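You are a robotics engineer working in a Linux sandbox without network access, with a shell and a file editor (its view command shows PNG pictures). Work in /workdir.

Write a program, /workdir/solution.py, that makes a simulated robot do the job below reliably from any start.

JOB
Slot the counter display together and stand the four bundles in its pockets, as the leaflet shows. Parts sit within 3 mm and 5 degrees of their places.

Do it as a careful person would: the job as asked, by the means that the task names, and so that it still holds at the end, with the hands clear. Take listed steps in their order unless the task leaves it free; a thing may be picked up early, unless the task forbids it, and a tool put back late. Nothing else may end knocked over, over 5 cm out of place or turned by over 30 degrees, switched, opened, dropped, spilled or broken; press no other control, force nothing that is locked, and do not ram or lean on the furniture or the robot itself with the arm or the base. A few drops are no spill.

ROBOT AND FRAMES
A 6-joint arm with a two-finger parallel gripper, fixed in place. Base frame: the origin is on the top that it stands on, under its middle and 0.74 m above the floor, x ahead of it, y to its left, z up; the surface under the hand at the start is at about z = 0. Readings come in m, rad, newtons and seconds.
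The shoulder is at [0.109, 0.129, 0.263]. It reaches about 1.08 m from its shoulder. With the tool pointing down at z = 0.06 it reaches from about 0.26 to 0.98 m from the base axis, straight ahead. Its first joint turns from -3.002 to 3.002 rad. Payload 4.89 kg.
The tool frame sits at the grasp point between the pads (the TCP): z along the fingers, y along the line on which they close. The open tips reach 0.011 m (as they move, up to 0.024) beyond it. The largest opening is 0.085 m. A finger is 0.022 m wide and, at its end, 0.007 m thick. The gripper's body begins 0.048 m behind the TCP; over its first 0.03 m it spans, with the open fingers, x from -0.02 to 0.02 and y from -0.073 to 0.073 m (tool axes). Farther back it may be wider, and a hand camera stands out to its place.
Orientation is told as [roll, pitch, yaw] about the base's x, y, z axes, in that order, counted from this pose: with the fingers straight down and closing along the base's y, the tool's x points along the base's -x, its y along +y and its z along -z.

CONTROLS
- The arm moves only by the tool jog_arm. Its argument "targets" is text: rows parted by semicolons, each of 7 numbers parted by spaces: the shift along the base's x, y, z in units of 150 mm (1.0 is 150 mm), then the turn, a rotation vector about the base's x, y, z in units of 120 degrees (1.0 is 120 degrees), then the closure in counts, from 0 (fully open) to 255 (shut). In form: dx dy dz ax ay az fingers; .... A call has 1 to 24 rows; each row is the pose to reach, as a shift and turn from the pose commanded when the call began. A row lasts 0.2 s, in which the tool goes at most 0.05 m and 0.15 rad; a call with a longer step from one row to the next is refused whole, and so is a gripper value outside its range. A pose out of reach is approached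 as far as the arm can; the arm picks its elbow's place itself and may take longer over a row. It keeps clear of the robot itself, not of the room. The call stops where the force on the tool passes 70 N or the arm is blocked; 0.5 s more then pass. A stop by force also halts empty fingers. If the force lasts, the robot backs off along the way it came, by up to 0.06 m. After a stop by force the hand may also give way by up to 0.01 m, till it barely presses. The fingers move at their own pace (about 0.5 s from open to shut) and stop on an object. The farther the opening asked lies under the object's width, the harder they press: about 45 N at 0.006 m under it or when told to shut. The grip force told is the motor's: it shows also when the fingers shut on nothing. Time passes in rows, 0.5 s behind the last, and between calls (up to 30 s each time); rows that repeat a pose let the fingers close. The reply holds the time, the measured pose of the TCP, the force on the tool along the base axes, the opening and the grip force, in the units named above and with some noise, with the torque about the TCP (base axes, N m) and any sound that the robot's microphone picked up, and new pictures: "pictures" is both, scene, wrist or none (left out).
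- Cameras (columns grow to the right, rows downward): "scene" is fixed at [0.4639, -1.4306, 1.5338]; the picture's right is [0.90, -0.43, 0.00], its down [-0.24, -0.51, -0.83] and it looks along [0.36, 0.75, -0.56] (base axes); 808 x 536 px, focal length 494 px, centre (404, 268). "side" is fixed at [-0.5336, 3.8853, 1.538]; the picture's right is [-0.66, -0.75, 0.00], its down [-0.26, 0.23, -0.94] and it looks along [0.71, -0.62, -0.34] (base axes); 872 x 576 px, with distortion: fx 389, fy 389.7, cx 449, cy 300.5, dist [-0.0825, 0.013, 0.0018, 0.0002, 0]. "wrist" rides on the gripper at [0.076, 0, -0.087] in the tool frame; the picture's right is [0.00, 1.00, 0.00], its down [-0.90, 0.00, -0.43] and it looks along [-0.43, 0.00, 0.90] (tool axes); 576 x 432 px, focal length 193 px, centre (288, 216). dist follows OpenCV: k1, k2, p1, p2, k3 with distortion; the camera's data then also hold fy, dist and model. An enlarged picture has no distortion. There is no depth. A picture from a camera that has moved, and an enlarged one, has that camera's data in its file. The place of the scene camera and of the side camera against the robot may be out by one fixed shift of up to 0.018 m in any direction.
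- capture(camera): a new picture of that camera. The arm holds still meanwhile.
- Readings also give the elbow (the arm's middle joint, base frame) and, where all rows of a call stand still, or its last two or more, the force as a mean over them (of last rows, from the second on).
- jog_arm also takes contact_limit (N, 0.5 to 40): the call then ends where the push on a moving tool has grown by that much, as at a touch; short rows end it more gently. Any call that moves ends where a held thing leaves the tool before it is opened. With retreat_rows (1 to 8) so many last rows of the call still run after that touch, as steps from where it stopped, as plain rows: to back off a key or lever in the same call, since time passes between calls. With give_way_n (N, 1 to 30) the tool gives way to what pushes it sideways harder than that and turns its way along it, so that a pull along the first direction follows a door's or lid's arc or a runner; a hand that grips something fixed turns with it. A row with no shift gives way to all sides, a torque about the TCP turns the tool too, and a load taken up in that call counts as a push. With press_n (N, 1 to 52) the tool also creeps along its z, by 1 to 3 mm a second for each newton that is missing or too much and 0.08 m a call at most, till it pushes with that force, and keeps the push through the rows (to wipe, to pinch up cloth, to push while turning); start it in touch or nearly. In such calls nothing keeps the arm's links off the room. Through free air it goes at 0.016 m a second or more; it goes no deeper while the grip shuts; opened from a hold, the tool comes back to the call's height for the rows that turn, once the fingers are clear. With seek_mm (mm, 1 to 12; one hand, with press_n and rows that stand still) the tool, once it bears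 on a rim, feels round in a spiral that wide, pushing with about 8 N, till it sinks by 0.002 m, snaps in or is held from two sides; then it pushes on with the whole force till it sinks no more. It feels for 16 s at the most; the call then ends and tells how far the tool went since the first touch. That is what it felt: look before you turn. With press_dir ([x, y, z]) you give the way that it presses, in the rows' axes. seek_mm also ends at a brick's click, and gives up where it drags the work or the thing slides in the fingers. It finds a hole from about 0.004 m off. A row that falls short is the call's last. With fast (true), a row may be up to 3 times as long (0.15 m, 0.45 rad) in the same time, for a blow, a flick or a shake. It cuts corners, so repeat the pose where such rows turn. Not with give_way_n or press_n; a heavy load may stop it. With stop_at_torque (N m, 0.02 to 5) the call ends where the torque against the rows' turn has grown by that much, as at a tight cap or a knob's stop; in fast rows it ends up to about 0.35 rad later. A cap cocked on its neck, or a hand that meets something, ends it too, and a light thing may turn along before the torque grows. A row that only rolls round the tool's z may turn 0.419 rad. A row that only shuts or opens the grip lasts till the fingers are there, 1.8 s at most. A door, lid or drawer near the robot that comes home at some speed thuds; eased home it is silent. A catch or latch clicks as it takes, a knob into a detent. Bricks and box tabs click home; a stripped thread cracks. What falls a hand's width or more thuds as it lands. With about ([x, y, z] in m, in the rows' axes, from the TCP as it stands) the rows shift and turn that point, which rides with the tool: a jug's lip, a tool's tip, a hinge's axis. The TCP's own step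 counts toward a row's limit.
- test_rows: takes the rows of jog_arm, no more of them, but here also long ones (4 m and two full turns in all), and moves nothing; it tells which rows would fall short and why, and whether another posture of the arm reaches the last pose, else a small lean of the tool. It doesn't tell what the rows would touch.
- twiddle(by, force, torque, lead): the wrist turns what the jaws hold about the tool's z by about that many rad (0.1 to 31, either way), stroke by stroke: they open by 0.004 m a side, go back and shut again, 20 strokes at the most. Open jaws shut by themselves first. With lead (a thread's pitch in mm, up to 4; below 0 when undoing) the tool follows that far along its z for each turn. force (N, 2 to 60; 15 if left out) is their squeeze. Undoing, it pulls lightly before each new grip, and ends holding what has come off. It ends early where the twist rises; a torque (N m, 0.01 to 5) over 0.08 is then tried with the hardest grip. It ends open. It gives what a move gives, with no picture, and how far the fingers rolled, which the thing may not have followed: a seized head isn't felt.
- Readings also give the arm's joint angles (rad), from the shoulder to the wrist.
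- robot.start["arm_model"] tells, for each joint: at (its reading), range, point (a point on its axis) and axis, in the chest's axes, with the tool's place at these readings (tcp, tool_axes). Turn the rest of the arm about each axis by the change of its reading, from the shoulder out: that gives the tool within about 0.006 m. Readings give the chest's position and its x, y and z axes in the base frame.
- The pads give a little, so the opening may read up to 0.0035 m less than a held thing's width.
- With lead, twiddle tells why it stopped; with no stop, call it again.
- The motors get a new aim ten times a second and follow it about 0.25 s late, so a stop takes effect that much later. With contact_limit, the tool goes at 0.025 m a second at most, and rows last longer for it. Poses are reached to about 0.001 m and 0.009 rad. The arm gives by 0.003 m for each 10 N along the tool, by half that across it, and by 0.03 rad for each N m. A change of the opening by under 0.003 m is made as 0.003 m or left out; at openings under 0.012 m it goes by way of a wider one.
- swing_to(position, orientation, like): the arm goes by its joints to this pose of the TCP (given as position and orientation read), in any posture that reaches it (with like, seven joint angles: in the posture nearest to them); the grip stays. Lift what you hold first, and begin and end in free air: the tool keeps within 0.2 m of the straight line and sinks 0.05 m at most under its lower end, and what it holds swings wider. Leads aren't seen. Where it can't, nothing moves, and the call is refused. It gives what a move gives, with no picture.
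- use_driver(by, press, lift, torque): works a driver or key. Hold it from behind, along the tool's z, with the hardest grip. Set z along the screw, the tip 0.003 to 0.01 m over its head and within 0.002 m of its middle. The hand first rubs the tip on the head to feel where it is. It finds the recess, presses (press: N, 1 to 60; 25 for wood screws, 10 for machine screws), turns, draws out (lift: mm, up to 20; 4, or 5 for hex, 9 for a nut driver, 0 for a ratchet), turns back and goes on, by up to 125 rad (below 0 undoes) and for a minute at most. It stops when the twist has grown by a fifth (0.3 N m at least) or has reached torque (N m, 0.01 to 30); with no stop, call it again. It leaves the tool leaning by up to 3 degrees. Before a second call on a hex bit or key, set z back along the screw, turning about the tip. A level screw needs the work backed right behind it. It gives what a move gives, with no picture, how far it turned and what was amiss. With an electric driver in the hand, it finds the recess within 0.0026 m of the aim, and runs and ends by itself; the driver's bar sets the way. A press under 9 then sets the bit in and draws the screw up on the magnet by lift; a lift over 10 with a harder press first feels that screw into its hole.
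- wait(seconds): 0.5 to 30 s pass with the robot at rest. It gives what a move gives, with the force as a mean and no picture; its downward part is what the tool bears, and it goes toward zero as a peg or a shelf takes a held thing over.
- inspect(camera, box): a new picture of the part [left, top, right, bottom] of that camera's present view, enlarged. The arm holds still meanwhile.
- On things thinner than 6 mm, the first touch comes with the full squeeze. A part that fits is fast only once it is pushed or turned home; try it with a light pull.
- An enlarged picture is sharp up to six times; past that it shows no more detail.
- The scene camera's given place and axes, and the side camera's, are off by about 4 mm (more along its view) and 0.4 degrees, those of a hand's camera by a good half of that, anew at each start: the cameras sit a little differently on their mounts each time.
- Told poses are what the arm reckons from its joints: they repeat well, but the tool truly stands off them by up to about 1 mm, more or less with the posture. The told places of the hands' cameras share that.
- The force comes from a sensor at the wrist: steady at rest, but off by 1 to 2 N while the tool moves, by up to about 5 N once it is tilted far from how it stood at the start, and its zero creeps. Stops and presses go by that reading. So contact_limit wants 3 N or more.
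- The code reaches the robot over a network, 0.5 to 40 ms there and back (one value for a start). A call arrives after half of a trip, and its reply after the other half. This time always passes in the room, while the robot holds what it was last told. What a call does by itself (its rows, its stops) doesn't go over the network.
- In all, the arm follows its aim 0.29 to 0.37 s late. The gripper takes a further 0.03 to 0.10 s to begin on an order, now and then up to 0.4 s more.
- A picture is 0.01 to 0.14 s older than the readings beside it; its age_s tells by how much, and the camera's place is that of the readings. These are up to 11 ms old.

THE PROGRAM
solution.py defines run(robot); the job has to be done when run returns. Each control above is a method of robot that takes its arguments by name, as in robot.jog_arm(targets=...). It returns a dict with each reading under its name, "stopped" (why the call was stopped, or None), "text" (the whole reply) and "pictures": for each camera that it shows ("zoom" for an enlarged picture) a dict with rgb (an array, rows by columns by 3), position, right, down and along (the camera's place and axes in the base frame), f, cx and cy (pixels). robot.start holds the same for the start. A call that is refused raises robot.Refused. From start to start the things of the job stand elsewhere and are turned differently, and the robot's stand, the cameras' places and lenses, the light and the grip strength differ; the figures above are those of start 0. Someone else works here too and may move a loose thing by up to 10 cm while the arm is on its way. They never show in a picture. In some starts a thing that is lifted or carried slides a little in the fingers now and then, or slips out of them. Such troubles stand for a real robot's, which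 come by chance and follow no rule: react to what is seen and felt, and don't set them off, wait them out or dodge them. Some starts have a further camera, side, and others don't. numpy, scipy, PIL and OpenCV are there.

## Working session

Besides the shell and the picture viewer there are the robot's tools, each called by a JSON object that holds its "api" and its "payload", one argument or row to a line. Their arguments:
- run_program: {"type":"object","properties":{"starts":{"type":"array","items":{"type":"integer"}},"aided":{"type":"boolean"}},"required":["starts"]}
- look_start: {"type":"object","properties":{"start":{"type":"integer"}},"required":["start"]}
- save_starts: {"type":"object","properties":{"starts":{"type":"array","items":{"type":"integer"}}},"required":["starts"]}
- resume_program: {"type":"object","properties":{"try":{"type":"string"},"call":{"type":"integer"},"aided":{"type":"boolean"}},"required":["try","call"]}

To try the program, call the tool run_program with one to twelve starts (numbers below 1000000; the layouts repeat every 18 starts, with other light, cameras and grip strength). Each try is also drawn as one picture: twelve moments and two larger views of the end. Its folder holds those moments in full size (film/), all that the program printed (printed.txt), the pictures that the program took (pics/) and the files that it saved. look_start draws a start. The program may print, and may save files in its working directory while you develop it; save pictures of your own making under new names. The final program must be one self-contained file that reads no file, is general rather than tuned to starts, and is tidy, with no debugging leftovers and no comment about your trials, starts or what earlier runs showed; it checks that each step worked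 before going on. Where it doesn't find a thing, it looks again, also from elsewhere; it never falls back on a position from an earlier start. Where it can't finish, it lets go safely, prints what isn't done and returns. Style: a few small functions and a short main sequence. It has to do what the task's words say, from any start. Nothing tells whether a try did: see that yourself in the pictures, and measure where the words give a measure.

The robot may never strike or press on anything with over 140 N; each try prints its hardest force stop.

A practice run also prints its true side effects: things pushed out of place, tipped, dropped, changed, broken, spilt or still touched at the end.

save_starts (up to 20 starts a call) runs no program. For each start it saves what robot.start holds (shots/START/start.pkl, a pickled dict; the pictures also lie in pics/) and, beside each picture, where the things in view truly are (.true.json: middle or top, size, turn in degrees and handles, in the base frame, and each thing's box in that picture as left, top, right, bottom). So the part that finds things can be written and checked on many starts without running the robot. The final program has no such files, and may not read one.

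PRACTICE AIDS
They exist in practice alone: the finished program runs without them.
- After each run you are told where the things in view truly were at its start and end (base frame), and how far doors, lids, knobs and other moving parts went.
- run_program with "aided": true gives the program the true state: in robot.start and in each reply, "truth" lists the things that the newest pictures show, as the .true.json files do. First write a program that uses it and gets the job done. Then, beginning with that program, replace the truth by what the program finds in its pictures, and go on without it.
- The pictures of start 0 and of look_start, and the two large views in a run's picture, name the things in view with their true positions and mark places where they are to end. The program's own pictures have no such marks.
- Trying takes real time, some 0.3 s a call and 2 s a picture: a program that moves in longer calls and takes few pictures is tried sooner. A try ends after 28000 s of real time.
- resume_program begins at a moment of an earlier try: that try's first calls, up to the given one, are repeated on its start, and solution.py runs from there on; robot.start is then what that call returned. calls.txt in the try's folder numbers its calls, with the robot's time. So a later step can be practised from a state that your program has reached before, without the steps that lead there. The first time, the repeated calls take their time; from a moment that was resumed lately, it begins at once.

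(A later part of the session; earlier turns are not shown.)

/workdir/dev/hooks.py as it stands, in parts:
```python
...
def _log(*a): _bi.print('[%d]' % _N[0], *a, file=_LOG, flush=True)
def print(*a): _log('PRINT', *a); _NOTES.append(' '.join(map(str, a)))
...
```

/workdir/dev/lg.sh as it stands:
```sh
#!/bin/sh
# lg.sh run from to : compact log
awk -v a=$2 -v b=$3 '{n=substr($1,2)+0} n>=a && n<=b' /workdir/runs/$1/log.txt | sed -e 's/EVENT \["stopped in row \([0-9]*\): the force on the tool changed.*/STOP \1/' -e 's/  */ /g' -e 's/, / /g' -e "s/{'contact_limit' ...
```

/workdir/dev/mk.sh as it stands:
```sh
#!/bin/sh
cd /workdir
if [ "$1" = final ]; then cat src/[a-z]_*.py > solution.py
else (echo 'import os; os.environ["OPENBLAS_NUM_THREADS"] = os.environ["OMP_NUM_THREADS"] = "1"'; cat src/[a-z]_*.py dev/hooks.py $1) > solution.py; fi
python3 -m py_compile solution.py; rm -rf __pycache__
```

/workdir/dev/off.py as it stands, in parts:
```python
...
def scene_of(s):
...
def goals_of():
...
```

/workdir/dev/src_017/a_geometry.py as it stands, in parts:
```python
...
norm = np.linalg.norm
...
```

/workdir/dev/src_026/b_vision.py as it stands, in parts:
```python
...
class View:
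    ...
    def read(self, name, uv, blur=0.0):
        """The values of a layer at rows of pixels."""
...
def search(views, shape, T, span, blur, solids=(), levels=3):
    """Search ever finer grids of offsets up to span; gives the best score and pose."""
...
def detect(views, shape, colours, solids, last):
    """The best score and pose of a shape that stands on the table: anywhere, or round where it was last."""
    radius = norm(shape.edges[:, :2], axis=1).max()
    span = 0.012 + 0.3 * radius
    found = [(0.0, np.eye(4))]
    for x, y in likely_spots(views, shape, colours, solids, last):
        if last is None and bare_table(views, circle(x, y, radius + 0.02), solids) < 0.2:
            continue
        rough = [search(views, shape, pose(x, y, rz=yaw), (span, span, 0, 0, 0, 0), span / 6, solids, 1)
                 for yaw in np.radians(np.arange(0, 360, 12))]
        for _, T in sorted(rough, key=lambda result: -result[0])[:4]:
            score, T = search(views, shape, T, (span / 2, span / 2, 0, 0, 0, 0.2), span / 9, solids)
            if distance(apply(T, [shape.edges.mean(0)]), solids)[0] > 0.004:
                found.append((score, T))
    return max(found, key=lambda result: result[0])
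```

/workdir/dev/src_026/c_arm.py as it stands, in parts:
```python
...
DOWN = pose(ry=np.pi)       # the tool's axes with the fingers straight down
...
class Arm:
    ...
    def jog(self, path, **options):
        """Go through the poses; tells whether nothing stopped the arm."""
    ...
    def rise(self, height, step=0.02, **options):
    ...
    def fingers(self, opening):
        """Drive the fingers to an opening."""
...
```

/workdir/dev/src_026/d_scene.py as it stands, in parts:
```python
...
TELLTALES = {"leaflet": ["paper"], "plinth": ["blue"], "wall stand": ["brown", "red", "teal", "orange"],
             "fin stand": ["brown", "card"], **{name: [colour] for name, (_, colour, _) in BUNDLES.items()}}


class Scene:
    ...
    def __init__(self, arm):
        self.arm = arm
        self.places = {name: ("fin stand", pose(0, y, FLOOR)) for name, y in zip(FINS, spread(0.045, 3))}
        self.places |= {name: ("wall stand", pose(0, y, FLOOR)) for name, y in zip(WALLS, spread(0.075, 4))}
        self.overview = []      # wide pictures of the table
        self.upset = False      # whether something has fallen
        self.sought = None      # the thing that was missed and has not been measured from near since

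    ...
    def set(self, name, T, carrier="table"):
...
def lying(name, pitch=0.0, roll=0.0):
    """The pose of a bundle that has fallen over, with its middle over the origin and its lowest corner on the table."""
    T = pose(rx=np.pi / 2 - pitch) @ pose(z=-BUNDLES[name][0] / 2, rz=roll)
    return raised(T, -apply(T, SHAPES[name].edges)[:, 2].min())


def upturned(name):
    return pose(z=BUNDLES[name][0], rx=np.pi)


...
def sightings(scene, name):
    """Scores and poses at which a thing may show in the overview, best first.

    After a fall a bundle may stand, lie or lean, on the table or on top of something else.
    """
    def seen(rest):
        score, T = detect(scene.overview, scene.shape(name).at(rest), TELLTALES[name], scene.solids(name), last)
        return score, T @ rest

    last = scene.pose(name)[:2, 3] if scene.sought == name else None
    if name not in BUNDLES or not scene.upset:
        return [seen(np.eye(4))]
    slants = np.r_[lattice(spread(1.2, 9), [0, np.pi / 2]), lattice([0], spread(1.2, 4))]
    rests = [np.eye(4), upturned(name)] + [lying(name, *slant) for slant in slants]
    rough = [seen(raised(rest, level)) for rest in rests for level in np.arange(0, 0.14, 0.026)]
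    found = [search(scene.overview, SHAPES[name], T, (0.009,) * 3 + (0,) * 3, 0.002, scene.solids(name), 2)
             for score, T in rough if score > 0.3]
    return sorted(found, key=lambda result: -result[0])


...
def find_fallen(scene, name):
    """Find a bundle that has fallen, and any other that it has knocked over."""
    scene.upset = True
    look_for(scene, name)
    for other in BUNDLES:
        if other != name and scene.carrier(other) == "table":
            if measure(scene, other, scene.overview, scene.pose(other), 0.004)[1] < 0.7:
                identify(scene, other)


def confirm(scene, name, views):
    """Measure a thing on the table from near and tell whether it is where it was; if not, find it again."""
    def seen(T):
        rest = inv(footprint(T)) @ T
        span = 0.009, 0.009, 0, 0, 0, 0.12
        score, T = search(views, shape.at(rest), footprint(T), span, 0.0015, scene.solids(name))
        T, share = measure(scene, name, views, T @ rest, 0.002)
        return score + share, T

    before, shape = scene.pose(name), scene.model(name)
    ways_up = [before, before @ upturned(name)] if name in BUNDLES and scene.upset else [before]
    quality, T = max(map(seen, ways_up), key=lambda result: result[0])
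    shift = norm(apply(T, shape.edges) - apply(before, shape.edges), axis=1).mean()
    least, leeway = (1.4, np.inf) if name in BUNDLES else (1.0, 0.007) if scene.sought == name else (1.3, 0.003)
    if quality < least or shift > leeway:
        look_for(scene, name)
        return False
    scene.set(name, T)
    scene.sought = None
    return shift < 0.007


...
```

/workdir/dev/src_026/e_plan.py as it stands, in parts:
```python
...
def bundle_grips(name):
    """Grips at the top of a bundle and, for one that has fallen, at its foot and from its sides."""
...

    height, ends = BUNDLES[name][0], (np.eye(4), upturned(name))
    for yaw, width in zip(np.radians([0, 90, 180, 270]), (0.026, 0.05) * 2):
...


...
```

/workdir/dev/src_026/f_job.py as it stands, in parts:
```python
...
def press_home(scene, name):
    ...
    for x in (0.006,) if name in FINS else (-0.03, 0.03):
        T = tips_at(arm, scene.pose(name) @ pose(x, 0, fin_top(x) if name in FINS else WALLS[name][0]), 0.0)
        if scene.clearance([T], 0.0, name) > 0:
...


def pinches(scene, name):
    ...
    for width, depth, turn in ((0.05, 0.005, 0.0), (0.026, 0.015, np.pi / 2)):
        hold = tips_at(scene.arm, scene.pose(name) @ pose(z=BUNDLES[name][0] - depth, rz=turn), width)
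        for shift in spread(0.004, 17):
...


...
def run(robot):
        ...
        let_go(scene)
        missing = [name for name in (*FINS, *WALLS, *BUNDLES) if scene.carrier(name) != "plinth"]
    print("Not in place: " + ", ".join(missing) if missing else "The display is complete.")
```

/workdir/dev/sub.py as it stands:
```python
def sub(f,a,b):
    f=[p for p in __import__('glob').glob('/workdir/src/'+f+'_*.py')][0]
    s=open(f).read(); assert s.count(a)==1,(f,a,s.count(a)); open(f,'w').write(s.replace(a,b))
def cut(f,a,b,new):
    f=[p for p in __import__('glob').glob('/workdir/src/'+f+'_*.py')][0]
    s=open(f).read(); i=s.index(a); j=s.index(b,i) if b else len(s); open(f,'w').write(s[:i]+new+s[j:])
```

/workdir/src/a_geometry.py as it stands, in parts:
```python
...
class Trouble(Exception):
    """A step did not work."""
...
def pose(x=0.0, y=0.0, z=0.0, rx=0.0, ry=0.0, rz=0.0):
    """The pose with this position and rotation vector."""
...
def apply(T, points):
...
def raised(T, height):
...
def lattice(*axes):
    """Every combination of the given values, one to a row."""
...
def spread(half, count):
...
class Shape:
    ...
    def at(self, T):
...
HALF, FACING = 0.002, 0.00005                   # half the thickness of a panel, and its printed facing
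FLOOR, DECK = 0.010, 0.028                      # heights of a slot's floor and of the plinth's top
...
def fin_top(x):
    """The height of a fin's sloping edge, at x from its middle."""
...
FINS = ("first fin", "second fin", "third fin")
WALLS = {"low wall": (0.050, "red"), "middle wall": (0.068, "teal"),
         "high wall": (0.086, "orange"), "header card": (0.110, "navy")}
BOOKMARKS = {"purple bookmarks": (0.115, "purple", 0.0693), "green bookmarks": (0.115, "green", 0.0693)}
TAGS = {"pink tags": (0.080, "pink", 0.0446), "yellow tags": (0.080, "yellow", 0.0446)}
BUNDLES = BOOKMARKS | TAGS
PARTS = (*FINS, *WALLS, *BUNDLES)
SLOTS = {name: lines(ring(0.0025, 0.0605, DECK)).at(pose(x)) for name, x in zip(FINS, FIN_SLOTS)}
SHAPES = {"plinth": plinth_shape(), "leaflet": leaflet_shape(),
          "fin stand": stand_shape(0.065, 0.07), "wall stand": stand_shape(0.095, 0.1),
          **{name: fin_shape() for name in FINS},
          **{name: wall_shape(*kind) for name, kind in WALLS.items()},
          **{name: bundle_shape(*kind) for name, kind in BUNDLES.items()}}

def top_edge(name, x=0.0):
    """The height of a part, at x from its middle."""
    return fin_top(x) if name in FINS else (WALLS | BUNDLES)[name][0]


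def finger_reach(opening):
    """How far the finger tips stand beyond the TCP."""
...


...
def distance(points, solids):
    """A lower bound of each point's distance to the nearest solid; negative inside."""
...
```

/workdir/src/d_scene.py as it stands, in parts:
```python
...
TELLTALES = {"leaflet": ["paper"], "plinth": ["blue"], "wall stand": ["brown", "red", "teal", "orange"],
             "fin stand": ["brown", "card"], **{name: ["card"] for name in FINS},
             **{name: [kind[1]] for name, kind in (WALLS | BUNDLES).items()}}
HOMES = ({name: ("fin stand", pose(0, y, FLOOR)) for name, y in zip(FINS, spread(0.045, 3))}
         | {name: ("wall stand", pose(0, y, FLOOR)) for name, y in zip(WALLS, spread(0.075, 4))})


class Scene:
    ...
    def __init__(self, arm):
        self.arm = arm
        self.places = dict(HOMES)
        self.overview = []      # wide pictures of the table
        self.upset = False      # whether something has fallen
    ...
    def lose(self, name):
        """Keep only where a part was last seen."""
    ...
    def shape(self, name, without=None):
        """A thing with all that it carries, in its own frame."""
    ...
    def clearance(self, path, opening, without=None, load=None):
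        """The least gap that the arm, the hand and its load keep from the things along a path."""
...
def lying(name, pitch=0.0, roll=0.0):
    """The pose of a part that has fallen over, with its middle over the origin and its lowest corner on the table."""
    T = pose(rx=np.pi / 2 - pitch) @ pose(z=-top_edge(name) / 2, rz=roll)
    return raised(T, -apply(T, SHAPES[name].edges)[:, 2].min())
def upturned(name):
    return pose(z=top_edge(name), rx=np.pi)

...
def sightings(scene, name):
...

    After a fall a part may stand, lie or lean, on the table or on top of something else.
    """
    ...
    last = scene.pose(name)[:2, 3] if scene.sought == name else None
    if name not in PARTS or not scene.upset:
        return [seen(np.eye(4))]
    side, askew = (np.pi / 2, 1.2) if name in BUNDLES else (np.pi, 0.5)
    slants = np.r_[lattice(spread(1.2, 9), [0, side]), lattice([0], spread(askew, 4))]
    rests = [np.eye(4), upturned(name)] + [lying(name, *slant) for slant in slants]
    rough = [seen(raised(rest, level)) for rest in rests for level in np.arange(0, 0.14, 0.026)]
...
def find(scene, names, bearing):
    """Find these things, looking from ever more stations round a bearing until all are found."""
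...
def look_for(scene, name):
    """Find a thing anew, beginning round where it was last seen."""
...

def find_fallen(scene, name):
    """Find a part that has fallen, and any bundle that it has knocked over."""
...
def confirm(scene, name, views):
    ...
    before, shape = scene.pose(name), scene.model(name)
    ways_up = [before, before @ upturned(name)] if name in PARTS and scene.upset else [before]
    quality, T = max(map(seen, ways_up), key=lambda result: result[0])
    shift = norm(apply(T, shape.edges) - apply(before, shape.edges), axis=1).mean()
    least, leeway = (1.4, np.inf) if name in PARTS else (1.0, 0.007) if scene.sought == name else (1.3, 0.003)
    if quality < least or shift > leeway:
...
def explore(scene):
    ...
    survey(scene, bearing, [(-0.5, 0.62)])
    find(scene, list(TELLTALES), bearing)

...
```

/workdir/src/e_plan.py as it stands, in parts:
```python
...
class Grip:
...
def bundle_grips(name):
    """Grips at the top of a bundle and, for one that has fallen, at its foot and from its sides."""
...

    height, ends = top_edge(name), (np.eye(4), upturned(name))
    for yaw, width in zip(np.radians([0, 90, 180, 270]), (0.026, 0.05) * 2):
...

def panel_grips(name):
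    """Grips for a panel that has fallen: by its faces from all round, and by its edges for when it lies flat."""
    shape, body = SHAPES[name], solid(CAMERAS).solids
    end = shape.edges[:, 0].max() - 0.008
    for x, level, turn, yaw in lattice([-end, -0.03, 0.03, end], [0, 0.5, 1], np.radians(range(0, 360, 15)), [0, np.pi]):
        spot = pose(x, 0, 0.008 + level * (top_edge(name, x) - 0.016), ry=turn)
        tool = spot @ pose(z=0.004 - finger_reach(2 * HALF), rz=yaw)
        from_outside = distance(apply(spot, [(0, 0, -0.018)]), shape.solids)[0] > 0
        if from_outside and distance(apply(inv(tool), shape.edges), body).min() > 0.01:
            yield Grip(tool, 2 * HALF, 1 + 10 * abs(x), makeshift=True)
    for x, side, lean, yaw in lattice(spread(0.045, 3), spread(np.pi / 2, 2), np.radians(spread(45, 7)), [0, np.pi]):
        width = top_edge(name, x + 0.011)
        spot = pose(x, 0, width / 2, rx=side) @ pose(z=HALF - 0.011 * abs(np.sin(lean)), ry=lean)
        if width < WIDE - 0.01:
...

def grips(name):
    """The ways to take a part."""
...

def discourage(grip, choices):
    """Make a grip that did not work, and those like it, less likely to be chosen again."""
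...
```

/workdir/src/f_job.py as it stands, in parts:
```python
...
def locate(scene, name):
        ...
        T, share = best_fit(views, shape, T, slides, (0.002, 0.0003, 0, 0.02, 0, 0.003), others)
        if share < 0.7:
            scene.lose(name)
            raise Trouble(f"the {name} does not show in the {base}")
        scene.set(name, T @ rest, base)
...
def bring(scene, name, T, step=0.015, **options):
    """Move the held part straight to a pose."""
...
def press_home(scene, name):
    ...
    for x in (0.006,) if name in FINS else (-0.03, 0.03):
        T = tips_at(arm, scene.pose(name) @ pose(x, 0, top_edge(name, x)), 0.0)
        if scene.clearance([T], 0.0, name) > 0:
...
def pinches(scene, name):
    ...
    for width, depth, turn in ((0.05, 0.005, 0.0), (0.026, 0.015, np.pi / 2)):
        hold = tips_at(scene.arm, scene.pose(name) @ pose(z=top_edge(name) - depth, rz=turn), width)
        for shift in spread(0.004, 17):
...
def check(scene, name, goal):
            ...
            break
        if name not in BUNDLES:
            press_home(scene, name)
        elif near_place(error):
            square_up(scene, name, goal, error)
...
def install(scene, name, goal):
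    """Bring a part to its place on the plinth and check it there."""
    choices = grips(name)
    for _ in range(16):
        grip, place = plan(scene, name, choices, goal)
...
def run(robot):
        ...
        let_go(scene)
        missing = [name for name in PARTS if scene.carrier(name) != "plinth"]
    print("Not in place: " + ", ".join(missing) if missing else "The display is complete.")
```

```bash
cd /workdir && ls runs/*/log.txt | wc -l; grep -c "slipped\|left the" runs/*/log.txt | grep -v ":0" | tr '\n' ' '; echo; python3 - <<'E'
import glob,re
for f in sorted(glob.glob('runs/*/log.txt')):
    L=open(f).read().split('\n'); nm=None
    for i,l in enumerate(L):
        if '> install' in l or '> take' in l: nm=' '.join(l.split()[3:5])
        if 'TROUBLE' in l and ('slip' in l or 'lost' in l) and nm and re.search('fin|wall|header',nm):
            J=[x for x in L[:i] if '. jog_arm' in x][-2:]
            print(f.split('/')[1],nm,l[:60])
            for j in J: print('    ',re.sub(' +',' ',j)[:230])
E
```

```text
67
runs/013_start25/log.txt:1 runs/016_start34/log.txt:3 runs/017_start30/log.txt:3 runs/017_start36/log.txt:3 runs/017_start38/log.txt:3 runs/017_start39/log.txt:3 runs/017_start40/log.txt:3 runs/018_start38/log.txt:9 runs/018_start40/log.txt:6 runs/018_start41/log.txt:12 runs/018_start42/log.txt:6 runs/019_start44/log.txt:8 runs/019_start45/log.txt:2 runs/019_start46/log.txt:4 runs/019_start47/log.txt:2 runs/019_start48/log.txt:6 runs/019_start49/log.txt:4 runs/021_start45/log.txt:8 runs/021_start46/log.txt:8 runs/021_start47/log.txt:8 runs/021_start50/log.txt:6 runs/021_start51/log.txt:8 runs/021_start52/log.txt:20 runs/022_start39/log.txt:3 runs/022_start41/log.txt:3 
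017_start30 middle wall [205] TROUBLE take the part slipped out of the fingers
     [204] . jog_arm 3 t 288.9 [0.7657, -0.3861, 0.0815] [-0.005, 0.0, -2.253] F [0.2, -0.3, -0.2] [0.01, 0.05, -0.02] o 0.004 22.2 
     [205] . jog_arm 4 t 290.6 [0.7655, -0.386, 0.1063] [-0.005, -0.002, -2.253] F [-0.1, -0.3, -0.7] [0.06, -0.02, -0.02] o 0.0 21.2 EVENT ['stopped in row 4: the held thing left the tool; the commanded pose is now the measured one']
017_start39 second fin [92] TROUBLE put the part slipped out of the fingers
     [91] . jog_arm 4 t 165.2 [0.2215, -0.6917, 0.1146] [0.0, -0.007, 2.126] F [0.4, -0.1, -0.7] [0.02, 0.07, -0.01] o 0.004 33.8 
     [92] . jog_arm 24 t 166.5 [0.2208, -0.6915, 0.2014] [0.001, -0.005, 2.126] F [0.1, 0.2, -0.5] [-0.02, 0.02, -0.01] o 0.0 30.2 EVENT ['stopped in row 5: the held thing left the tool; the commanded pose is now the measured one']
018_start40 second fin [92] TROUBLE put the part slipped out of the fingers
     [91] . jog_arm 4 t 166.9 [0.3135, -0.563, 0.1146] [0.004, -0.005, 2.407] F [-0.8, -0.5, -0.3] [0.08, -0.11, -0.01] o 0.0041 39.8 
     [92] . jog_arm 24 t 168.3 [0.313, -0.5626, 0.2011] [0.005, -0.003, 2.407] F [-0.6, -0.3, 0.0] [0.06, -0.09, 0.01] o 0.0 34.9 EVENT ['stopped in row 5: the held thing left the tool; the commanded pose is now the measured one']
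018_start41 low wall [261] TROUBLE put the part slipped out of the fingers
     [260] . jog_arm 4 t 382.5 [0.7357, -0.4465, 0.089] [0.005, 0.0, 0.347] F [-0.4, -0.4, 0.0] [0.05, -0.06, -0.01] o 0.0039 41.0 
     [261] . jog_arm 22 t 383.8 [0.7356, -0.4464, 0.1634] [0.005, 0.0, 0.347] F [-0.7, 0.1, 0.7] [0.0, -0.1, -0.02] o 0.0 36.2 EVENT ['stopped in row 4: the held thing left the tool; the commanded pose is now the measured one']
021_start52 middle wall [232] TROUBLE lower the part slipped out of the fingers
     [227] . jog_arm 3 t 335.5 [0.5518, -0.5543, 0.1937] [0.005, 0.005, -0.625] F [0.7, 0.1, 0.6] [-0.02, 0.1, 0.0] o 0.004 28.2 
     [232] . jog_arm 22 {'contact_limit': 8} t 341.8 [0.5519, -0.5542, 0.1302] [0.005, 0.005, -0.625] F [0.3, 0.4, 1.9] [-0.03, 0.05, 0.0] o 0.0 22.7 
```

View /workdir/runs/026_start9080/pics/317_zoom.png

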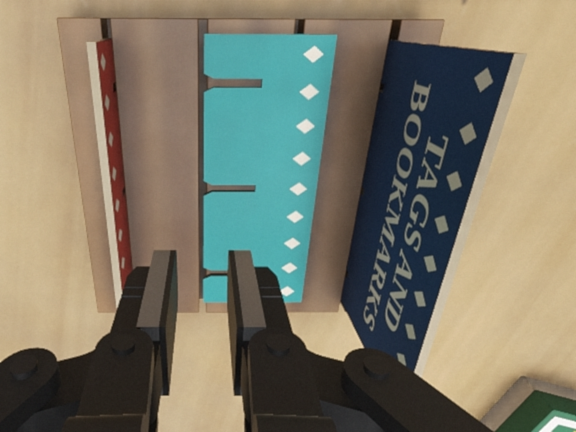

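```bash
cd /workdir && dev/lg.sh 017_start30 196 222 200; cat > dev/t17.py <<'E'
# lateral offset of the hand from the panel it grips
import glob,re,numpy as np,sys
from scipy.spatial.transform import Rotation as R
num=lambda s:np.array([float(x) for x in re.findall(r'-?\d+\.?\d*(?:e-?\d+)?',s)])
rows=[]
for f in sorted(sum([glob.glob('runs/%s/log.txt'%p) for p in sys.argv[1:]],[])):
    L=open(f).read().split('\n'); out=[]
    for i,l in enumerate(L):
        if '> take' in l and re.search('fin|wall|header',l):
            j=next((k for k in range(i+1,len(L)) if '> put' in L[k] or 'TROUBLE' in L[k]),None)
            if j is None or 'TROUBLE' in L[j]: continue
            fits=[x for x in L[i:j] if 'best_fit' in x]
            if not fits: continue
            last=fits[-1].split(']')[0]; fits=[x for x in fits if x.startswith(last+']')]
            x=max(fits,key=lambda x:float(re.search(r'share (\S+)',x)[1]))
            p=num(re.search(r'pose \[(.*?)\]',x)[1]); n=R.from_euler('xyz',p[3:],degrees=True).as_matrix()[:,1]
            J=[x for x in L[i:j] if '. jog_arm' in x][-2:]; e=[]
            for x in J:
                m=re.search(r' t \S+ \[(.*?)\] \[(.*?)\]',x); t=num(m[1])*1000; o=R.from_euler('xyz',num(m[2])).as_matrix()
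                if not e: h=t[2]-10
                foot=t-h*o[:,2]; e+=[(t-p[:3])@n,(foot-p[:3])[:2]@n[:2]]; sg=np.sign(o[:,1]@n)
            H=next((x for x in L[j:j+40] if 'HELD' in x),None); hy=num(H.split('[')[-1])[1] if H else np.nan
            out.append(list(sg*np.array(e))+[hy,p[3]])
    if out:
        out=np.array(out); rows+=list(out)
        print(f.split('/')[1],'foot after lift',np.round(out[:,3],1),'held y',np.round(out[:,4],1))
rows=np.array(rows); print('rms: tcp at grip, foot at grip, tcp lifted, foot lifted, held y, lean',np.sqrt(np.nanmean(rows**2,0)).round(2),'total',np.sqrt(np.nanmean((rows[:,3]+rows[:,4])**2)).round(2))
E
python3 dev/t17.py '01[6-8]*' '02[34]*'
```

```text
[196] . jog_arm 24 [0.7659 -0.386 0.2155] [-0.004 0.0 -2.253] F [-0.3 0.6 -0.4] [-0.09 -0.07 0.0] o 0.016 0.0 
[197] . jog_arm 2 [0.766 -0.3859 0.1725] [-0.005 -0.002 -2.253] F [0.1 0.3 0.0] [-0.03 0.01 0.0] o 0.016 0.1 
[198] . wait 1 [0.766 -0.386 0.1727] [-0.004 -0.002 -2.253] F [0.2 0.1 -0.1] [0.01 0.03 -0.01] o 0.016 0.0 
[199] fit#55 confirm wall stand score 0.81 share 0.93 pose [ 733.06 -386.15 0. 0. 0. 50.64] d [ 0.18 -0.29 0. 0. 0. -0.01]
[199] fit#56 best_fit None score 0.00 share 0.99 pose [ 752.29 -401.94 10. 0.11 -0. 50.64] d [-0.02 0.12 0. 0.11 0. 0. ]
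[200] . jog_arm 4 [0.7658 -0.386 0.1267] [-0.005 -0.002 -2.262] F [-0.4 0.1 -0.2] [-0.02 -0.06 0.0] o 0.016 0.1 
[201] . wait 1 [0.7659 -0.3859 0.127] [-0.003 -0.002 -2.262] F [-0.2 0.2 -0.4] [-0.03 -0.01 -0.01] o 0.016 0.0 
[202] fit#57 confirm wall stand score 0.81 share 0.89 pose [ 733.37 -386.09 0. 0. 0. 50.67] d [ 0.24 -0.21 0. 0. 0. 0.03]
[202] fit#58 best_fit None score 0.00 share 0.99 pose [ 752.51 -401.78 10. 0.24 -0. 50.68] d [ 0.02 0.14 0. 0.12 -0. 0.01]
[203] . jog_arm 10 cl6 [0.7657 -0.386 0.0815] [-0.005 -0.002 -2.253] F [0.2 -0.5 -0.4] [0.09 0.02 0.01] o 0.016 0.0 
[204] . jog_arm 3 [0.7657 -0.3861 0.0815] [-0.005 0.0 -2.253] F [0.2 -0.3 -0.2] [0.01 0.05 -0.02] o 0.004 22.2 
[204] TRUTH middle wall (0.752 -0.402 0.044) 51.0 0
[205] . jog_arm 4 [0.7655 -0.386 0.1063] [-0.005 -0.002 -2.253] F [-0.1 -0.3 -0.7] [0.06 -0.02 -0.02] o 0.0 21.2 EVENT ['stopped in row 4: the held thing left the tool; the commanded pose is now the m
[205] TRUTH middle wall (0.754 -0.402 0.044) 51.0 2
[205] TROUBLE take the part slipped out of the fingers
[205] PRINT Trying again: the part slipped out of the fingers.
[205] > recover middle wall
[206] . jog_arm 3 [0.7655 -0.386 0.1063] [-0.005 -0.002 -2.253] F [-0.3 0.0 -0.7] [0.01 -0.04 -0.01] o 0.0128 0.0 
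[207] . jog_arm 7 [0.7654 -0.386 0.1904] [-0.003 -0.002 -2.253] F [-0.5 0.0 -0.5] [0.01 -0.09 -0.02] o 0.0128 0.1 
[207] > plan middle wall
[207] GRIP [-21. 0. 72. 180. 0. 180.] 0.004 plinth
[207] > take middle wall
[208] . jog_arm 3 [0.7654 -0.386 0.1902] [-0.005 -0.002 -2.253] F [-0.4 -0.2 -0.7] [0.02 -0.07 -0.03] o 0.016 0.1 
[209] . jog_arm 24 [0.7398 -0.418 0.1899] [0.0 -0.003 0.885] F [0.3 0.0 -0.8] [0.02 0.05 -0.02] o 0.016 0.1 
[210] . jog_arm 1 [0.7398 -0.418 0.1715] [0.0 -0.003 0.883] F [-0.5 -0.2 -0.2] [0.06 -0.09 0.01] o 0.016 0.1 
[211] . wait 1 [0.7398 -0.4179 0.1717] [0.0 -0.002 0.883] F [-0.2 -0.1 0.0] [0.02 -0.04 0.01] o 0.016 0.1 
[212] fit#59 confirm wall stand score 0.66 share 0.81 pose [ 732.92 -386.71 0. 0. 0. 50.65] d [-0.28 0.44 0. 0. 0. -0.02]
[212] fit#60 best_fit None score 0.00 share 1.00 pose [ 752.61 -402.04 10. 1.93 0. 50.6 ] d [ 0.63 0.06 -0. 0.41 -0. -0.05]
[213] . jog_arm 4 [0.7411 -0.4199 0.1272] [0.033 0.007 0.883] F [-0.3 0.0 -0.5] [0.01 -0.03 0.0] o 0.016 0.0 
[214] . wait 1 [0.7411 -0.42 0.1272] [0.033 0.007 0.883] F [-0.3 0.0 -0.4] [0.01 -0.03 0.0] o 0.016 0.1 
[215] fit#61 confirm wall stand score 0.76 share 0.86 pose [ 733.15 -386.77 0. 0. 0. 50.68] d [ 0.1 -0.21 0. 0. 0. 0.03]
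[215] fit#62 best_fit None score 0.00 share 0.91 pose [ 752.77 -402.03 10. 1.96 0. 50.64] d [-0.01 0.09 0. 0.03 0. 0.01]
[215] fit#63 best_fit None score 0.00 share 0.85 pose [ 750.82 -404.43 10. 1.96 0. 50.64] d [-1.1 0.08 0. 0.03 -0. 0.01]
[215] fit#64 best_fit None score 0.00 share 0.91 pose [ 753.87 -400.93 10. 1.84 0. 50.67] d [-0.46 -0.06 0. -0.09 0. 0.04]
[215] fit#65 best_fit None score 0.00 share 0.80 pose [ 749.99 -405.35 10.01 2. 0. 50.62] d [-0.34 0.13 0. 0.07 0. -0.01]
[215] fit#66 best_fit None score 0.00 share 0.91 pose [ 753.91 -400.88 10. 1.84 0. 50.67] d [-2.4 -0.06 0. -0.09 0. 0.04]
[215] fit#67 best_fit None score 0.00 share 0.76 pose [ 755.88 -398.4 10. 1.88 0. 50.66] d [-1.23 -0.01 0. -0.05 0. 0.03]
[215] fit#68 best_fit None score 0.00 share 0.80 pose [ 749.98 -405.35 10.01 2.01 0. 50.62] d [ 1.65 0.14 0. 0.07 -0. -0.01]
[215] fit#69 best_fit None score 0.00 share 0.76 pose [ 757.61 -396.31 10. 1.87 0. 50.66] d [-0.52 -0.02 0. -0.06 0. 0.03]
[215] fit#70 best_fit None score 0.00 share 0.69 pose [ 748.51 -407.13 10.01 2.01 0. 50.62] d [ 1.35 0.15 0. 0.08 0. -0. ]
[216] . jog_arm 10 cl6 [0.7411 -0.4196 0.0819] [0.035 -0.002 0.884] F [-0.4 -0.2 0.2] [0.04 -0.04 -0.01] o 0.016 0.1 
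[217] . jog_arm 3 [0.7411 -0.4196 0.0819] [0.035 -0.002 0.885] F [-0.4 -0.1 0.5] [0.0 -0.02 0.06] o 0.004 21.9 
[218] . jog_arm 4 [0.7414 -0.4196 0.1072] [0.035 -0.002 0.883] F [-0.3 -0.1 -1.7] [0.03 -0.01 -0.03] o 0.004 22.1 
[218] TRUTH middle wall (0.754 -0.402 0.069) 51.0 2
[218] > put middle wall plinth
[219] . jog_arm 16 [0.4869 -0.5747 0.2366] [0.004 0.0 0.407] F [0.2 -0.1 -0.7] [0.01 0.06 -0.01] o 0.004 22.1 
[219] TRUTH middle wall (0.506 -0.566 0.199) 23.0 0
[220] . wait 1 [0.4869 -0.5747 0.2364] [0.004 0.0 0.407] F [0.2 -0.2 -0.6] [0.03 0.05 0.0] o 0.004 22.4 
[220] TRUTH middle wall (0.506 -0.566 0.198) 23.0 0
[221] fit#71 confirm plinth score 0.89 share 0.87 pose [ 502.45 -556.95 0. 0. 0. 22.92] d [0.22 0. 0. 0. 0. 0.02]
017_start30 foot after lift [ 0.4  0.2 -0.1  0.3  0.2 -0.  -0. ] held y [ 0.4 -0.   0.3 -0.2 -0.1  0.  -0. ]
017_start34 foot after lift [-0.2 -0.6 -0.1 -0.1  0.  -0.3 -0.1] held y [ 0.3 -0.1 -0.   0.1  0.1 -0.2  0. ]
017_start36 foot after lift [-0.5  0.3  0.2 -0.2 -0.2  0.1] held y [-0.1  0.   0.2 -0.  -0.   0.2]
017_start38 foot after lift [-0.1  0.1 -0.5  0.2 -0.1  0.1] held y [ 0.4  0.3  nan -0.   0.1 -0.1]
017_start39 foot after lift [ 0.9 -0.3 -0.1 -1.  -0.  -0.5 -0.4 -0.5] held y [-0.  -0.  -0.   0.2 -0.3 -0.1  0.  -0.2]
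017_start40 foot after lift [-0.3  0.2  0.7  0.5  0.  -0.3] held y [ nan  0.  -0.1  0.2  0.4  0.2]
018_start36 foot after lift [ 0.3 -0.1  0.1 -0.5  0.4 -0.1] held y [-0.4 -0.2 -0.1 -0.3 -0.1 -0.2]
018_start38 foot after lift [0.  0.7 0.2 0.2 0.2 0.2] held y [ 0.1  0.2  0.5 -0.1 -0.2 -0.1]
018_start40 foot after lift [ 0.4 -0.3 -0.1  0.2 -0.3 -0.5 -0.2] held y [1.  0.9 0.9 0.6 0.6 0.7 0.8]
018_start41 foot after lift [-0.1 -0.2 -0.  -0.1  0.6 -0.3 -0.4] held y [ 0.2  0.2 -0.2  0.3  0.4  0.1  0.1]
018_start42 foot after lift [ 0.   0.3 -0.  -0.2  0.5  0.2] held y [0.8 0.8 0.9 0.7 0.8 0.7]
018_start43 foot after lift [-0.5 -0.  -0.6  0.3 -0.3  0.4] held y [ 0.4 -0.3 -0.   0.2  0.   0.3]
023_start43 foot after lift [-1.5  0.   0.4 -0.4  0.2  0.   0.3] held y [-0.3 -0.4 -0.1 -0.3 -0.4 -0.1  0. ]
023_start44 foot after lift [-0.1 -0.6  0.1  0.3 -0.1  0.1] held y [0.2 0.3 0.5 0.1 0.4 0.2]
023_start45 foot after lift [-0.6 -0.4  0.3 -0.1  0.3 -0.2 -0.6] held y [ 0.5  0.3  0.3 -0.1  0.3  0.3  0.5]
023_start48 foot after lift [-0.2  0.5  0.6 -0.2  0.8 -0.2  0.1] held y [-0.1 -0.3 -0.3 -0.3 -0.4 -0.1 -0.3]
024_start44 foot after lift [-0.5  0.4 -0.6 -0.3 -0.4  0.2 -0.2] held y [-0.5 -0.2 -0.1 -0.2 -0.5 -0.2 -0.2]
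024_start45 foot after lift [ 0.  -0.5  0.1 -0.   0.4 -0.   0.3] held y [0.8 0.5 0.4 0.3 0.6 0.4 0.7]
024_start48 foot after lift [ 0.4  0.4  0.2  0.2 -0.2  1.   0.6] held y [-0.3 -0.1 -0.4 -0.4 -0.6 -0.2 -0.2]
024_start49 foot after lift [ 0.3  1.1  0.   1.   0.3 -0.2  0.6] held y [ 0.  -0.3 -0.2  0.3 -0.2 -0.1 -0.3]
rms: tcp at grip, foot at grip, tcp lifted, foot lifted, held y, lean [0.33 0.37 0.35 0.39 0.36 0.28] total 0.52
```

```bash
cd /workdir && grep -c "does not show" runs/*/log.txt | grep -v ":0"; mkdir -p dev/src_wip && cp src/* dev/src_wip/ && cp dev/src_026/* src/ && python3 - <<'E'
exec(open('dev/sub.py').read())
sub('a','BUNDLES = BOOKMARKS | TAGS\n','BUNDLES = BOOKMARKS | TAGS\nPARTS = (*FINS, *WALLS, *BUNDLES)\n')
sub('a','def finger_reach(opening):','''def top_edge(name, x=0.0):
    """The height of a part, at x from its middle."""
    return fin_top(x) if name in FINS else (WALLS | BUNDLES)[name][0]


def finger_reach(opening):''')
sub('b','solids)[0] > 0.004:','solids)[0] > 0.001:')
sub('d','''             "fin stand": ["brown", "card"], **{name: [colour] for name, (_, colour, _) in BUNDLES.items()}}
''','''             "fin stand": ["brown", "card"], **{name: ["card"] for name in FINS},
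             **{name: [kind[1]] for name, kind in (WALLS | BUNDLES).items()}}
HOMES = ({name: ("fin stand", pose(0, y, FLOOR)) for name, y in zip(FINS, spread(0.045, 3))}
         | {name: ("wall stand", pose(0, y, FLOOR)) for name, y in zip(WALLS, spread(0.075, 4))})
''')
cut('d','        self.places = {name: ("fin stand"','        self.overview = []','        self.places = dict(HOMES)\n')
sub('d','The pose of a bundle that has fallen','The pose of a part that has fallen')
sub('d','pose(z=-BUNDLES[name][0] / 2, rz=roll)','pose(z=-top_edge(name) / 2, rz=roll)')
sub('d','pose(z=BUNDLES[name][0], rx=np.pi)','pose(z=top_edge(name), rx=np.pi)')
sub('d','After a fall a bundle may','After a fall a part may')
sub('d','if name not in BUNDLES or not scene.upset:','if name not in PARTS or not scene.upset:')
sub('d','''    slants = np.r_[lattice(spread(1.2, 9), [0, np.pi / 2]), lattice([0], spread(1.2, 4))]
''','''    side, askew = (np.pi / 2, 1.2) if name in BUNDLES else (np.pi, 0.5)
    slants = np.r_[lattice(spread(1.2, 9), [0, side]), lattice([0], spread(askew, 4))]
''')
sub('d','''    """Find a bundle that has fallen, and any other that it has knocked over."""
    scene.upset = True
    look_for(scene, name)
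''','''    """Find a part that may have fallen, and any bundle that it has knocked over."""
    scene.upset = True
    look_for(scene, name)
    if name in HOMES:
        (stand, slot), middle = HOMES[name], (0, 0, top_edge(name) / 2)
        if norm(apply(scene.pose(name), middle) - apply(scene.pose(stand) @ slot, middle)) < 0.012:
            scene.places[name] = HOMES[name]
''')
sub('d','if name in BUNDLES and scene.upset else','if name in PARTS and scene.upset else')
sub('d','(1.4, np.inf) if name in BUNDLES else','(1.4, np.inf) if name in PARTS else')
sub('d','find(scene, list(TELLTALES), bearing)','find(scene, [name for name in TELLTALES if name not in HOMES], bearing)')
sub('e','height, ends = BUNDLES[name][0], ','height, ends = top_edge(name), ')
cut('e','def grips(name):','def discourage','''def panel_grips(name):
    """Grips by the faces: a deep one near the middle and, for a panel that has toppled, shallow ones along its top."""
    height = top_edge(name)
    for yaw in (0, np.pi):
        if name in FINS:
            yield Grip(pose(0.006, 0, 0.08, rz=yaw) @ DOWN, 2 * HALF, yaw / 6)
        else:
            yield Grip(pose(rz=yaw) @ pose(-0.021, 0, height + (0.004 if height < 0.08 else -0.004)) @ DOWN, 2 * HALF)
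        for x in (-0.028, 0.006, 0.036):
            yield Grip(pose(x, 0, top_edge(name, x) - 0.008 + finger_reach(2 * HALF), rz=yaw) @ DOWN, 2 * HALF, 9.0)


''')
sub('f','''        if share < 0.7:
            raise Trouble(f"the {name} does not show''','''        if share < 0.7:
            scene.lose(name)
            raise Trouble(f"the {name} does not show''')
sub('f','fin_top(x) if name in FINS else WALLS[name][0]), 0.0)','top_edge(name, x)), 0.0)')
sub('f','pose(z=BUNDLES[name][0] - depth, rz=turn)','pose(z=top_edge(name) - depth, rz=turn)')
sub('f','''            if name not in BUNDLES:
                break
            find_fallen''','''            find_fallen''')
sub('f','for name in (*FINS, *WALLS, *BUNDLES) if','for name in PARTS if')
sub('f','    choices = grips(name)\n','    choices = list(bundle_grips(name) if name in BUNDLES else panel_grips(name))\n')
E
cat >> dev/off.py <<'E'
if 'grips' not in globals():
    def grips(name): return list(bundle_grips(name) if name in BUNDLES else panel_grips(name))
E
python3 dev/t16.py 0 3 8
```

```text
0 first fin 1 tilt 90 z 2 NONE 0s
0 first fin -1 tilt 22 z 26 NONE 0s
0 second fin 1 tilt 90 z 28 NONE 0s
0 second fin -1 tilt 22 z 26 NONE 0s
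0 third fin 1 tilt 90 z 28 NONE 0s
0 third fin -1 tilt 36 z 27 NONE 0s
0 high wall 1 tilt 41 z 27 4:41>0p 0s
0 high wall -1 tilt 32 z 27 NONE 0s
0 middle wall 1 tilt 53 z 27 4:53>0p 0s
0 middle wall -1 tilt 90 z 28 NONE 0s
0 low wall 1 tilt 90 z 2 NONE 0s
0 low wall -1 tilt 90 z 28 NONE 0s
0 header card 1 tilt 90 z 28 NONE 0s
0 header card -1 tilt 90 z 2 NONE 0s
3 first fin 1 tilt 89 z 28 NONE 0s
3 first fin -1 tilt 22 z 26 NONE 0s
3 second fin 1 tilt 90 z 28 NONE 0s
3 second fin -1 tilt 22 z 26 NONE 0s
3 third fin 1 tilt 90 z 28 NONE 0s
3 third fin -1 tilt 90 z 2 NONE 0s
3 high wall 1 tilt 41 z 27 NONE 0s
3 high wall -1 tilt 32 z 27 NONE 0s
3 middle wall 1 tilt 53 z 27 NONE 0s
3 middle wall -1 tilt 90 z 28 NONE 0s
3 low wall 1 tilt 90 z 2 NONE 0s
3 low wall -1 tilt 90 z 28 NONE 0s
3 header card 1 tilt 90 z 28 NONE 0s
3 header card -1 tilt 90 z 2 NONE 0s
8 first fin 1 tilt 90 z 2 NONE 0s
8 first fin -1 tilt 22 z 26 NONE 0s
8 second fin 1 tilt 90 z 28 NONE 0s
8 second fin -1 tilt 22 z 26 NONE 0s
8 third fin 1 tilt 90 z 28 NONE 0s
8 third fin -1 tilt 46 z 27 NONE 0s
8 high wall 1 tilt 41 z 27 NONE 0s
8 high wall -1 tilt 32 z 27 NONE 0s
8 middle wall 1 tilt 53 z 27 NONE 0s
8 middle wall -1 tilt 90 z 28 NONE 0s
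8 low wall 1 tilt 90 z 2 NONE 0s
8 low wall -1 tilt 90 z 28 NONE 0s
8 header card 1 tilt 90 z 28 NONE 0s
8 header card -1 tilt 90 z 2 NONE 0s
```

```bash
cd /workdir && cat > dev/t18.py <<'E'
import sys; A=sys.argv[1:]; sys.argv=['x']
exec(open('dev/off.py').read())
bare_table=lambda *a: 1.0
for s in map(int,A):
  G=goals_of()
  for name,sg in (('first fin',-1),('high wall',1),('middle wall',1)):
        sc=scene_of(s)
        for n in list(G)[:list(G).index(name)]: sc.places[n]='plinth',G[n]
        H=sc.pose(name)@pose(0,-sg*.003,.016); O=sc.shape('table',name)
        for a in np.radians(np.arange(8,91,1.)):
            T=H@pose(rx=sg*a)@pose(y=sg*.0021); P=SHAPES[name].at(T)
            if distance(P.edges,O.solids).min()<-.0002 or distance(O.edges,P.solids).min()<0: break
        sc.set(name,T); out=[]
        for x in ((-.064,-.056,-.028,.036,.056,.064) if name in FINS else (-.028,.036)):
          o=[]
          for yaw in (0,np.pi):
            W=T@pose(x,0,top_edge(name,x)-.008+finger_reach(.004),rz=yaw)@DOWN
            way=[W,raised(W,.03),raised(W,.07),W@pose(z=-.045),W@pose(z=-.09)]
            o.append('%s%.0f'%('' if all(map(sc.arm.reaches,way)) else 'R',1000*sc.clearance(way,.016,name)))
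          out.append('%d:%s'%(x*1000,'/'.join(o)))
        print(s,name,'tilt %.0f'%np.degrees(a),' '.join(out))
E
python3 dev/t18.py 0 1 2 3 4 5 6 7 8 9 10 11
```

```text
0 first fin tilt 22 -64:0/0 -56:0/0 -28:-1/-1 36:-2/-2 56:R2/R2 64:R3/R3
0 high wall tilt 41 -28:R7/7 36:R7/7
0 middle wall tilt 53 -28:R2/2 36:R2/2
1 first fin tilt 22 -64:0/0 -56:0/0 -28:-1/-1 36:-2/-2 56:2/2 64:3/3
1 high wall tilt 41 -28:R-8/R-8 36:R-8/R-8
1 middle wall tilt 53 -28:R-38/R-38 36:R-40/R-40
2 first fin tilt 22 -64:0/0 -56:0/0 -28:-1/-1 36:-2/-2 56:2/2 64:3/3
2 high wall tilt 41 -28:R1/R1 36:R-7/R-7
2 middle wall tilt 53 -28:R-39/R-39 36:R-39/R-39
3 first fin tilt 22 -64:0/0 -56:0/0 -28:-1/-1 36:-2/-2 56:2/2 64:3/3
3 high wall tilt 41 -28:R7/R7 36:R7/R7
3 middle wall tilt 53 -28:R2/R2 36:R2/R2
4 first fin tilt 22 -64:0/0 -56:0/0 -28:-1/-1 36:-2/-2 56:2/2 64:3/3
4 high wall tilt 41 -28:R7/R7 36:R7/R7
4 middle wall tilt 53 -28:R-37/R-37 36:R-24/R-24
5 first fin tilt 22 -64:R-3/R-3 -56:R0/R0 -28:R-1/R-1 36:-2/-2 56:2/2 64:3/3
5 high wall tilt 41 -28:R-18/R-18 36:R-19/R-19
5 middle wall tilt 53 -28:R-38/R-38 36:R-36/R-36
6 first fin tilt 22 -64:0/0 -56:0/0 -28:-1/-1 36:-2/-2 56:2/2 64:3/3
6 high wall tilt 41 -28:7/7 36:R7/R7
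6 middle wall tilt 53 -28:R-40/R-40 36:R-38/R-38
7 first fin tilt 22 -64:0/0 -56:0/0 -28:-1/-1 36:-2/-2 56:2/2 64:3/3
7 high wall tilt 41 -28:R3/R3 36:R-11/R-11
7 middle wall tilt 53 -28:R-35/R-35 36:R-35/R-35
8 first fin tilt 22 -64:0/0 -56:0/0 -28:-1/-1 36:-2/-2 56:2/2 64:3/3
8 high wall tilt 41 -28:R7/R7 36:R7/R7
8 middle wall tilt 53 -28:R-7/R-7 36:R2/R2
9 first fin tilt 22 -64:0/0 -56:0/0 -28:-1/-1 36:-2/-2 56:2/2 64:3/3
9 high wall tilt 41 -28:R-12/R-12 36:R-12/R-12
9 middle wall tilt 53 -28:R-37/R-37 36:R-38/R-38
10 first fin tilt 22 -64:0/0 -56:0/0 -28:-1/-1 36:-2/-2 56:2/2 64:3/3
10 high wall tilt 41 -28:R-20/R-20 36:R-21/R-21
10 middle wall tilt 53 -28:R-41/R-41 36:R-42/R-42
11 first fin tilt 22 -64:0/0 -56:0/0 -28:-1/-1 36:-2/-2 56:2/2 64:3/3
11 high wall tilt 41 -28:R7/R7 36:R7/R7
11 middle wall tilt 53 -28:R2/R2 36:R2/R2
```

```bash
cd /workdir && python3 - <<'E'
exec(open('dev/sub.py').read())
cut('e','def panel_grips(name):','def discourage','''def panel_grips(name):
    """Grips by the faces: a deep one near the middle and, for a panel that has toppled, shallow ones along its top."""
    height, width = top_edge(name), 2 * HALF
    for yaw in (0, np.pi):
        if name in FINS:
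            yield Grip(pose(0.006, 0, 0.08, rz=yaw) @ DOWN, width, yaw / 6)
        else:
            yield Grip(pose(rz=yaw) @ pose(-0.021, 0, height + (0.004 if height < 0.08 else -0.004)) @ DOWN, width)
        for x, lean in lattice([-0.028, 0.028, 0.06], spread(0.5, 3)):
            tips = pose(x, 0, top_edge(name, x) - 0.008, ry=lean)
            yield Grip(tips @ pose(z=finger_reach(width), rz=yaw) @ DOWN, width, 9.0 + 20 * abs(x))


''')
E
python3 dev/t16.py 0 2 3 4 6 8 11 | grep -v "tilt 9\|tilt 89\|tilt 32" | cut -c1-60 | paste - - 
cat > dev/x_topple.py <<'E'
_travel0 = travel; _DROPPED = []
_WAYS = {'first fin': -1, 'high wall': 1, 'middle wall': 1, 'low wall': -1}
def travel(scene, goal):
    arm = scene.arm; f = _sys._getframe(1); name = f.f_locals.get('name')
    if f.f_code.co_name == 'put' and name in _WAYS and name not in _DROPPED:
        _DROPPED.append(name); sg = _WAYS[name]
        _NOTES.append('TOPPLE[%d] %s' % (_N[0], name)); _log('DROP', name)
        bring(scene, name, scene.pose(name) @ pose(0, -sg * .005, -.004, rx=sg * .1), .003)
        w, o = arm.hold, arm.opening
        arm.fingers(.012); arm.rise(.06, .02)
        arm.hold, arm.opening = w, o
        arm.jog([arm.tool] * 3)
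    _travel0(scene, goal)
E
dev/mk.sh dev/x_topple.py
```

```text
0 first fin -1 tilt 22 z 26 NONE 0s	0 second fin -1 tilt 22 z 26 NONE 0s
0 third fin -1 tilt 36 z 27 NONE 0s	0 high wall 1 tilt 41 z 27 4:41>0p 0s
0 middle wall 1 tilt 53 z 27 4:53>0p 0s	2 first fin -1 tilt 22 z 26 4:22>0p 0s
2 second fin -1 tilt 22 z 26 4:22>0p 0s	2 high wall 1 tilt 41 z 27 4:49>29p 0s
2 middle wall 1 tilt 53 z 27 NONE 0s	3 first fin -1 tilt 22 z 26 4:22>0p 0s
3 second fin -1 tilt 22 z 26 4:22>0p 0s	3 high wall 1 tilt 41 z 27 NONE 0s
3 middle wall 1 tilt 53 z 27 NONE 0s	4 first fin -1 tilt 22 z 26 4:22>0p 0s
4 second fin -1 tilt 22 z 26 4:22>0p 0s	4 high wall 1 tilt 41 z 27 4:49>29p 0s
4 middle wall 1 tilt 53 z 27 NONE 0s	6 first fin -1 tilt 22 z 26 4:22>0p 0s
6 second fin -1 tilt 22 z 26 4:22>0p 0s	6 third fin -1 tilt 40 z 27 4:40>0p 0s
6 high wall 1 tilt 41 z 27 4:41>0p 0s	6 middle wall 1 tilt 53 z 27 NONE 0s
6 header card -1 tilt 67 z 27 NONE 0s	8 first fin -1 tilt 22 z 26 4:22>0p 0s
8 second fin -1 tilt 22 z 26 4:22>0p 0s	8 third fin -1 tilt 46 z 27 NONE 0s
8 high wall 1 tilt 41 z 27 NONE 0s	8 middle wall 1 tilt 53 z 27 NONE 0s
11 first fin -1 tilt 22 z 26 4:22>0p 0s	11 second fin -1 tilt 22 z 26 4:22>0p 0s
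11 third fin -1 tilt 73 z 28 NONE 0s	11 high wall 1 tilt 41 z 27 NONE 0s
11 middle wall 1 tilt 53 z 27 NONE 0s	
```

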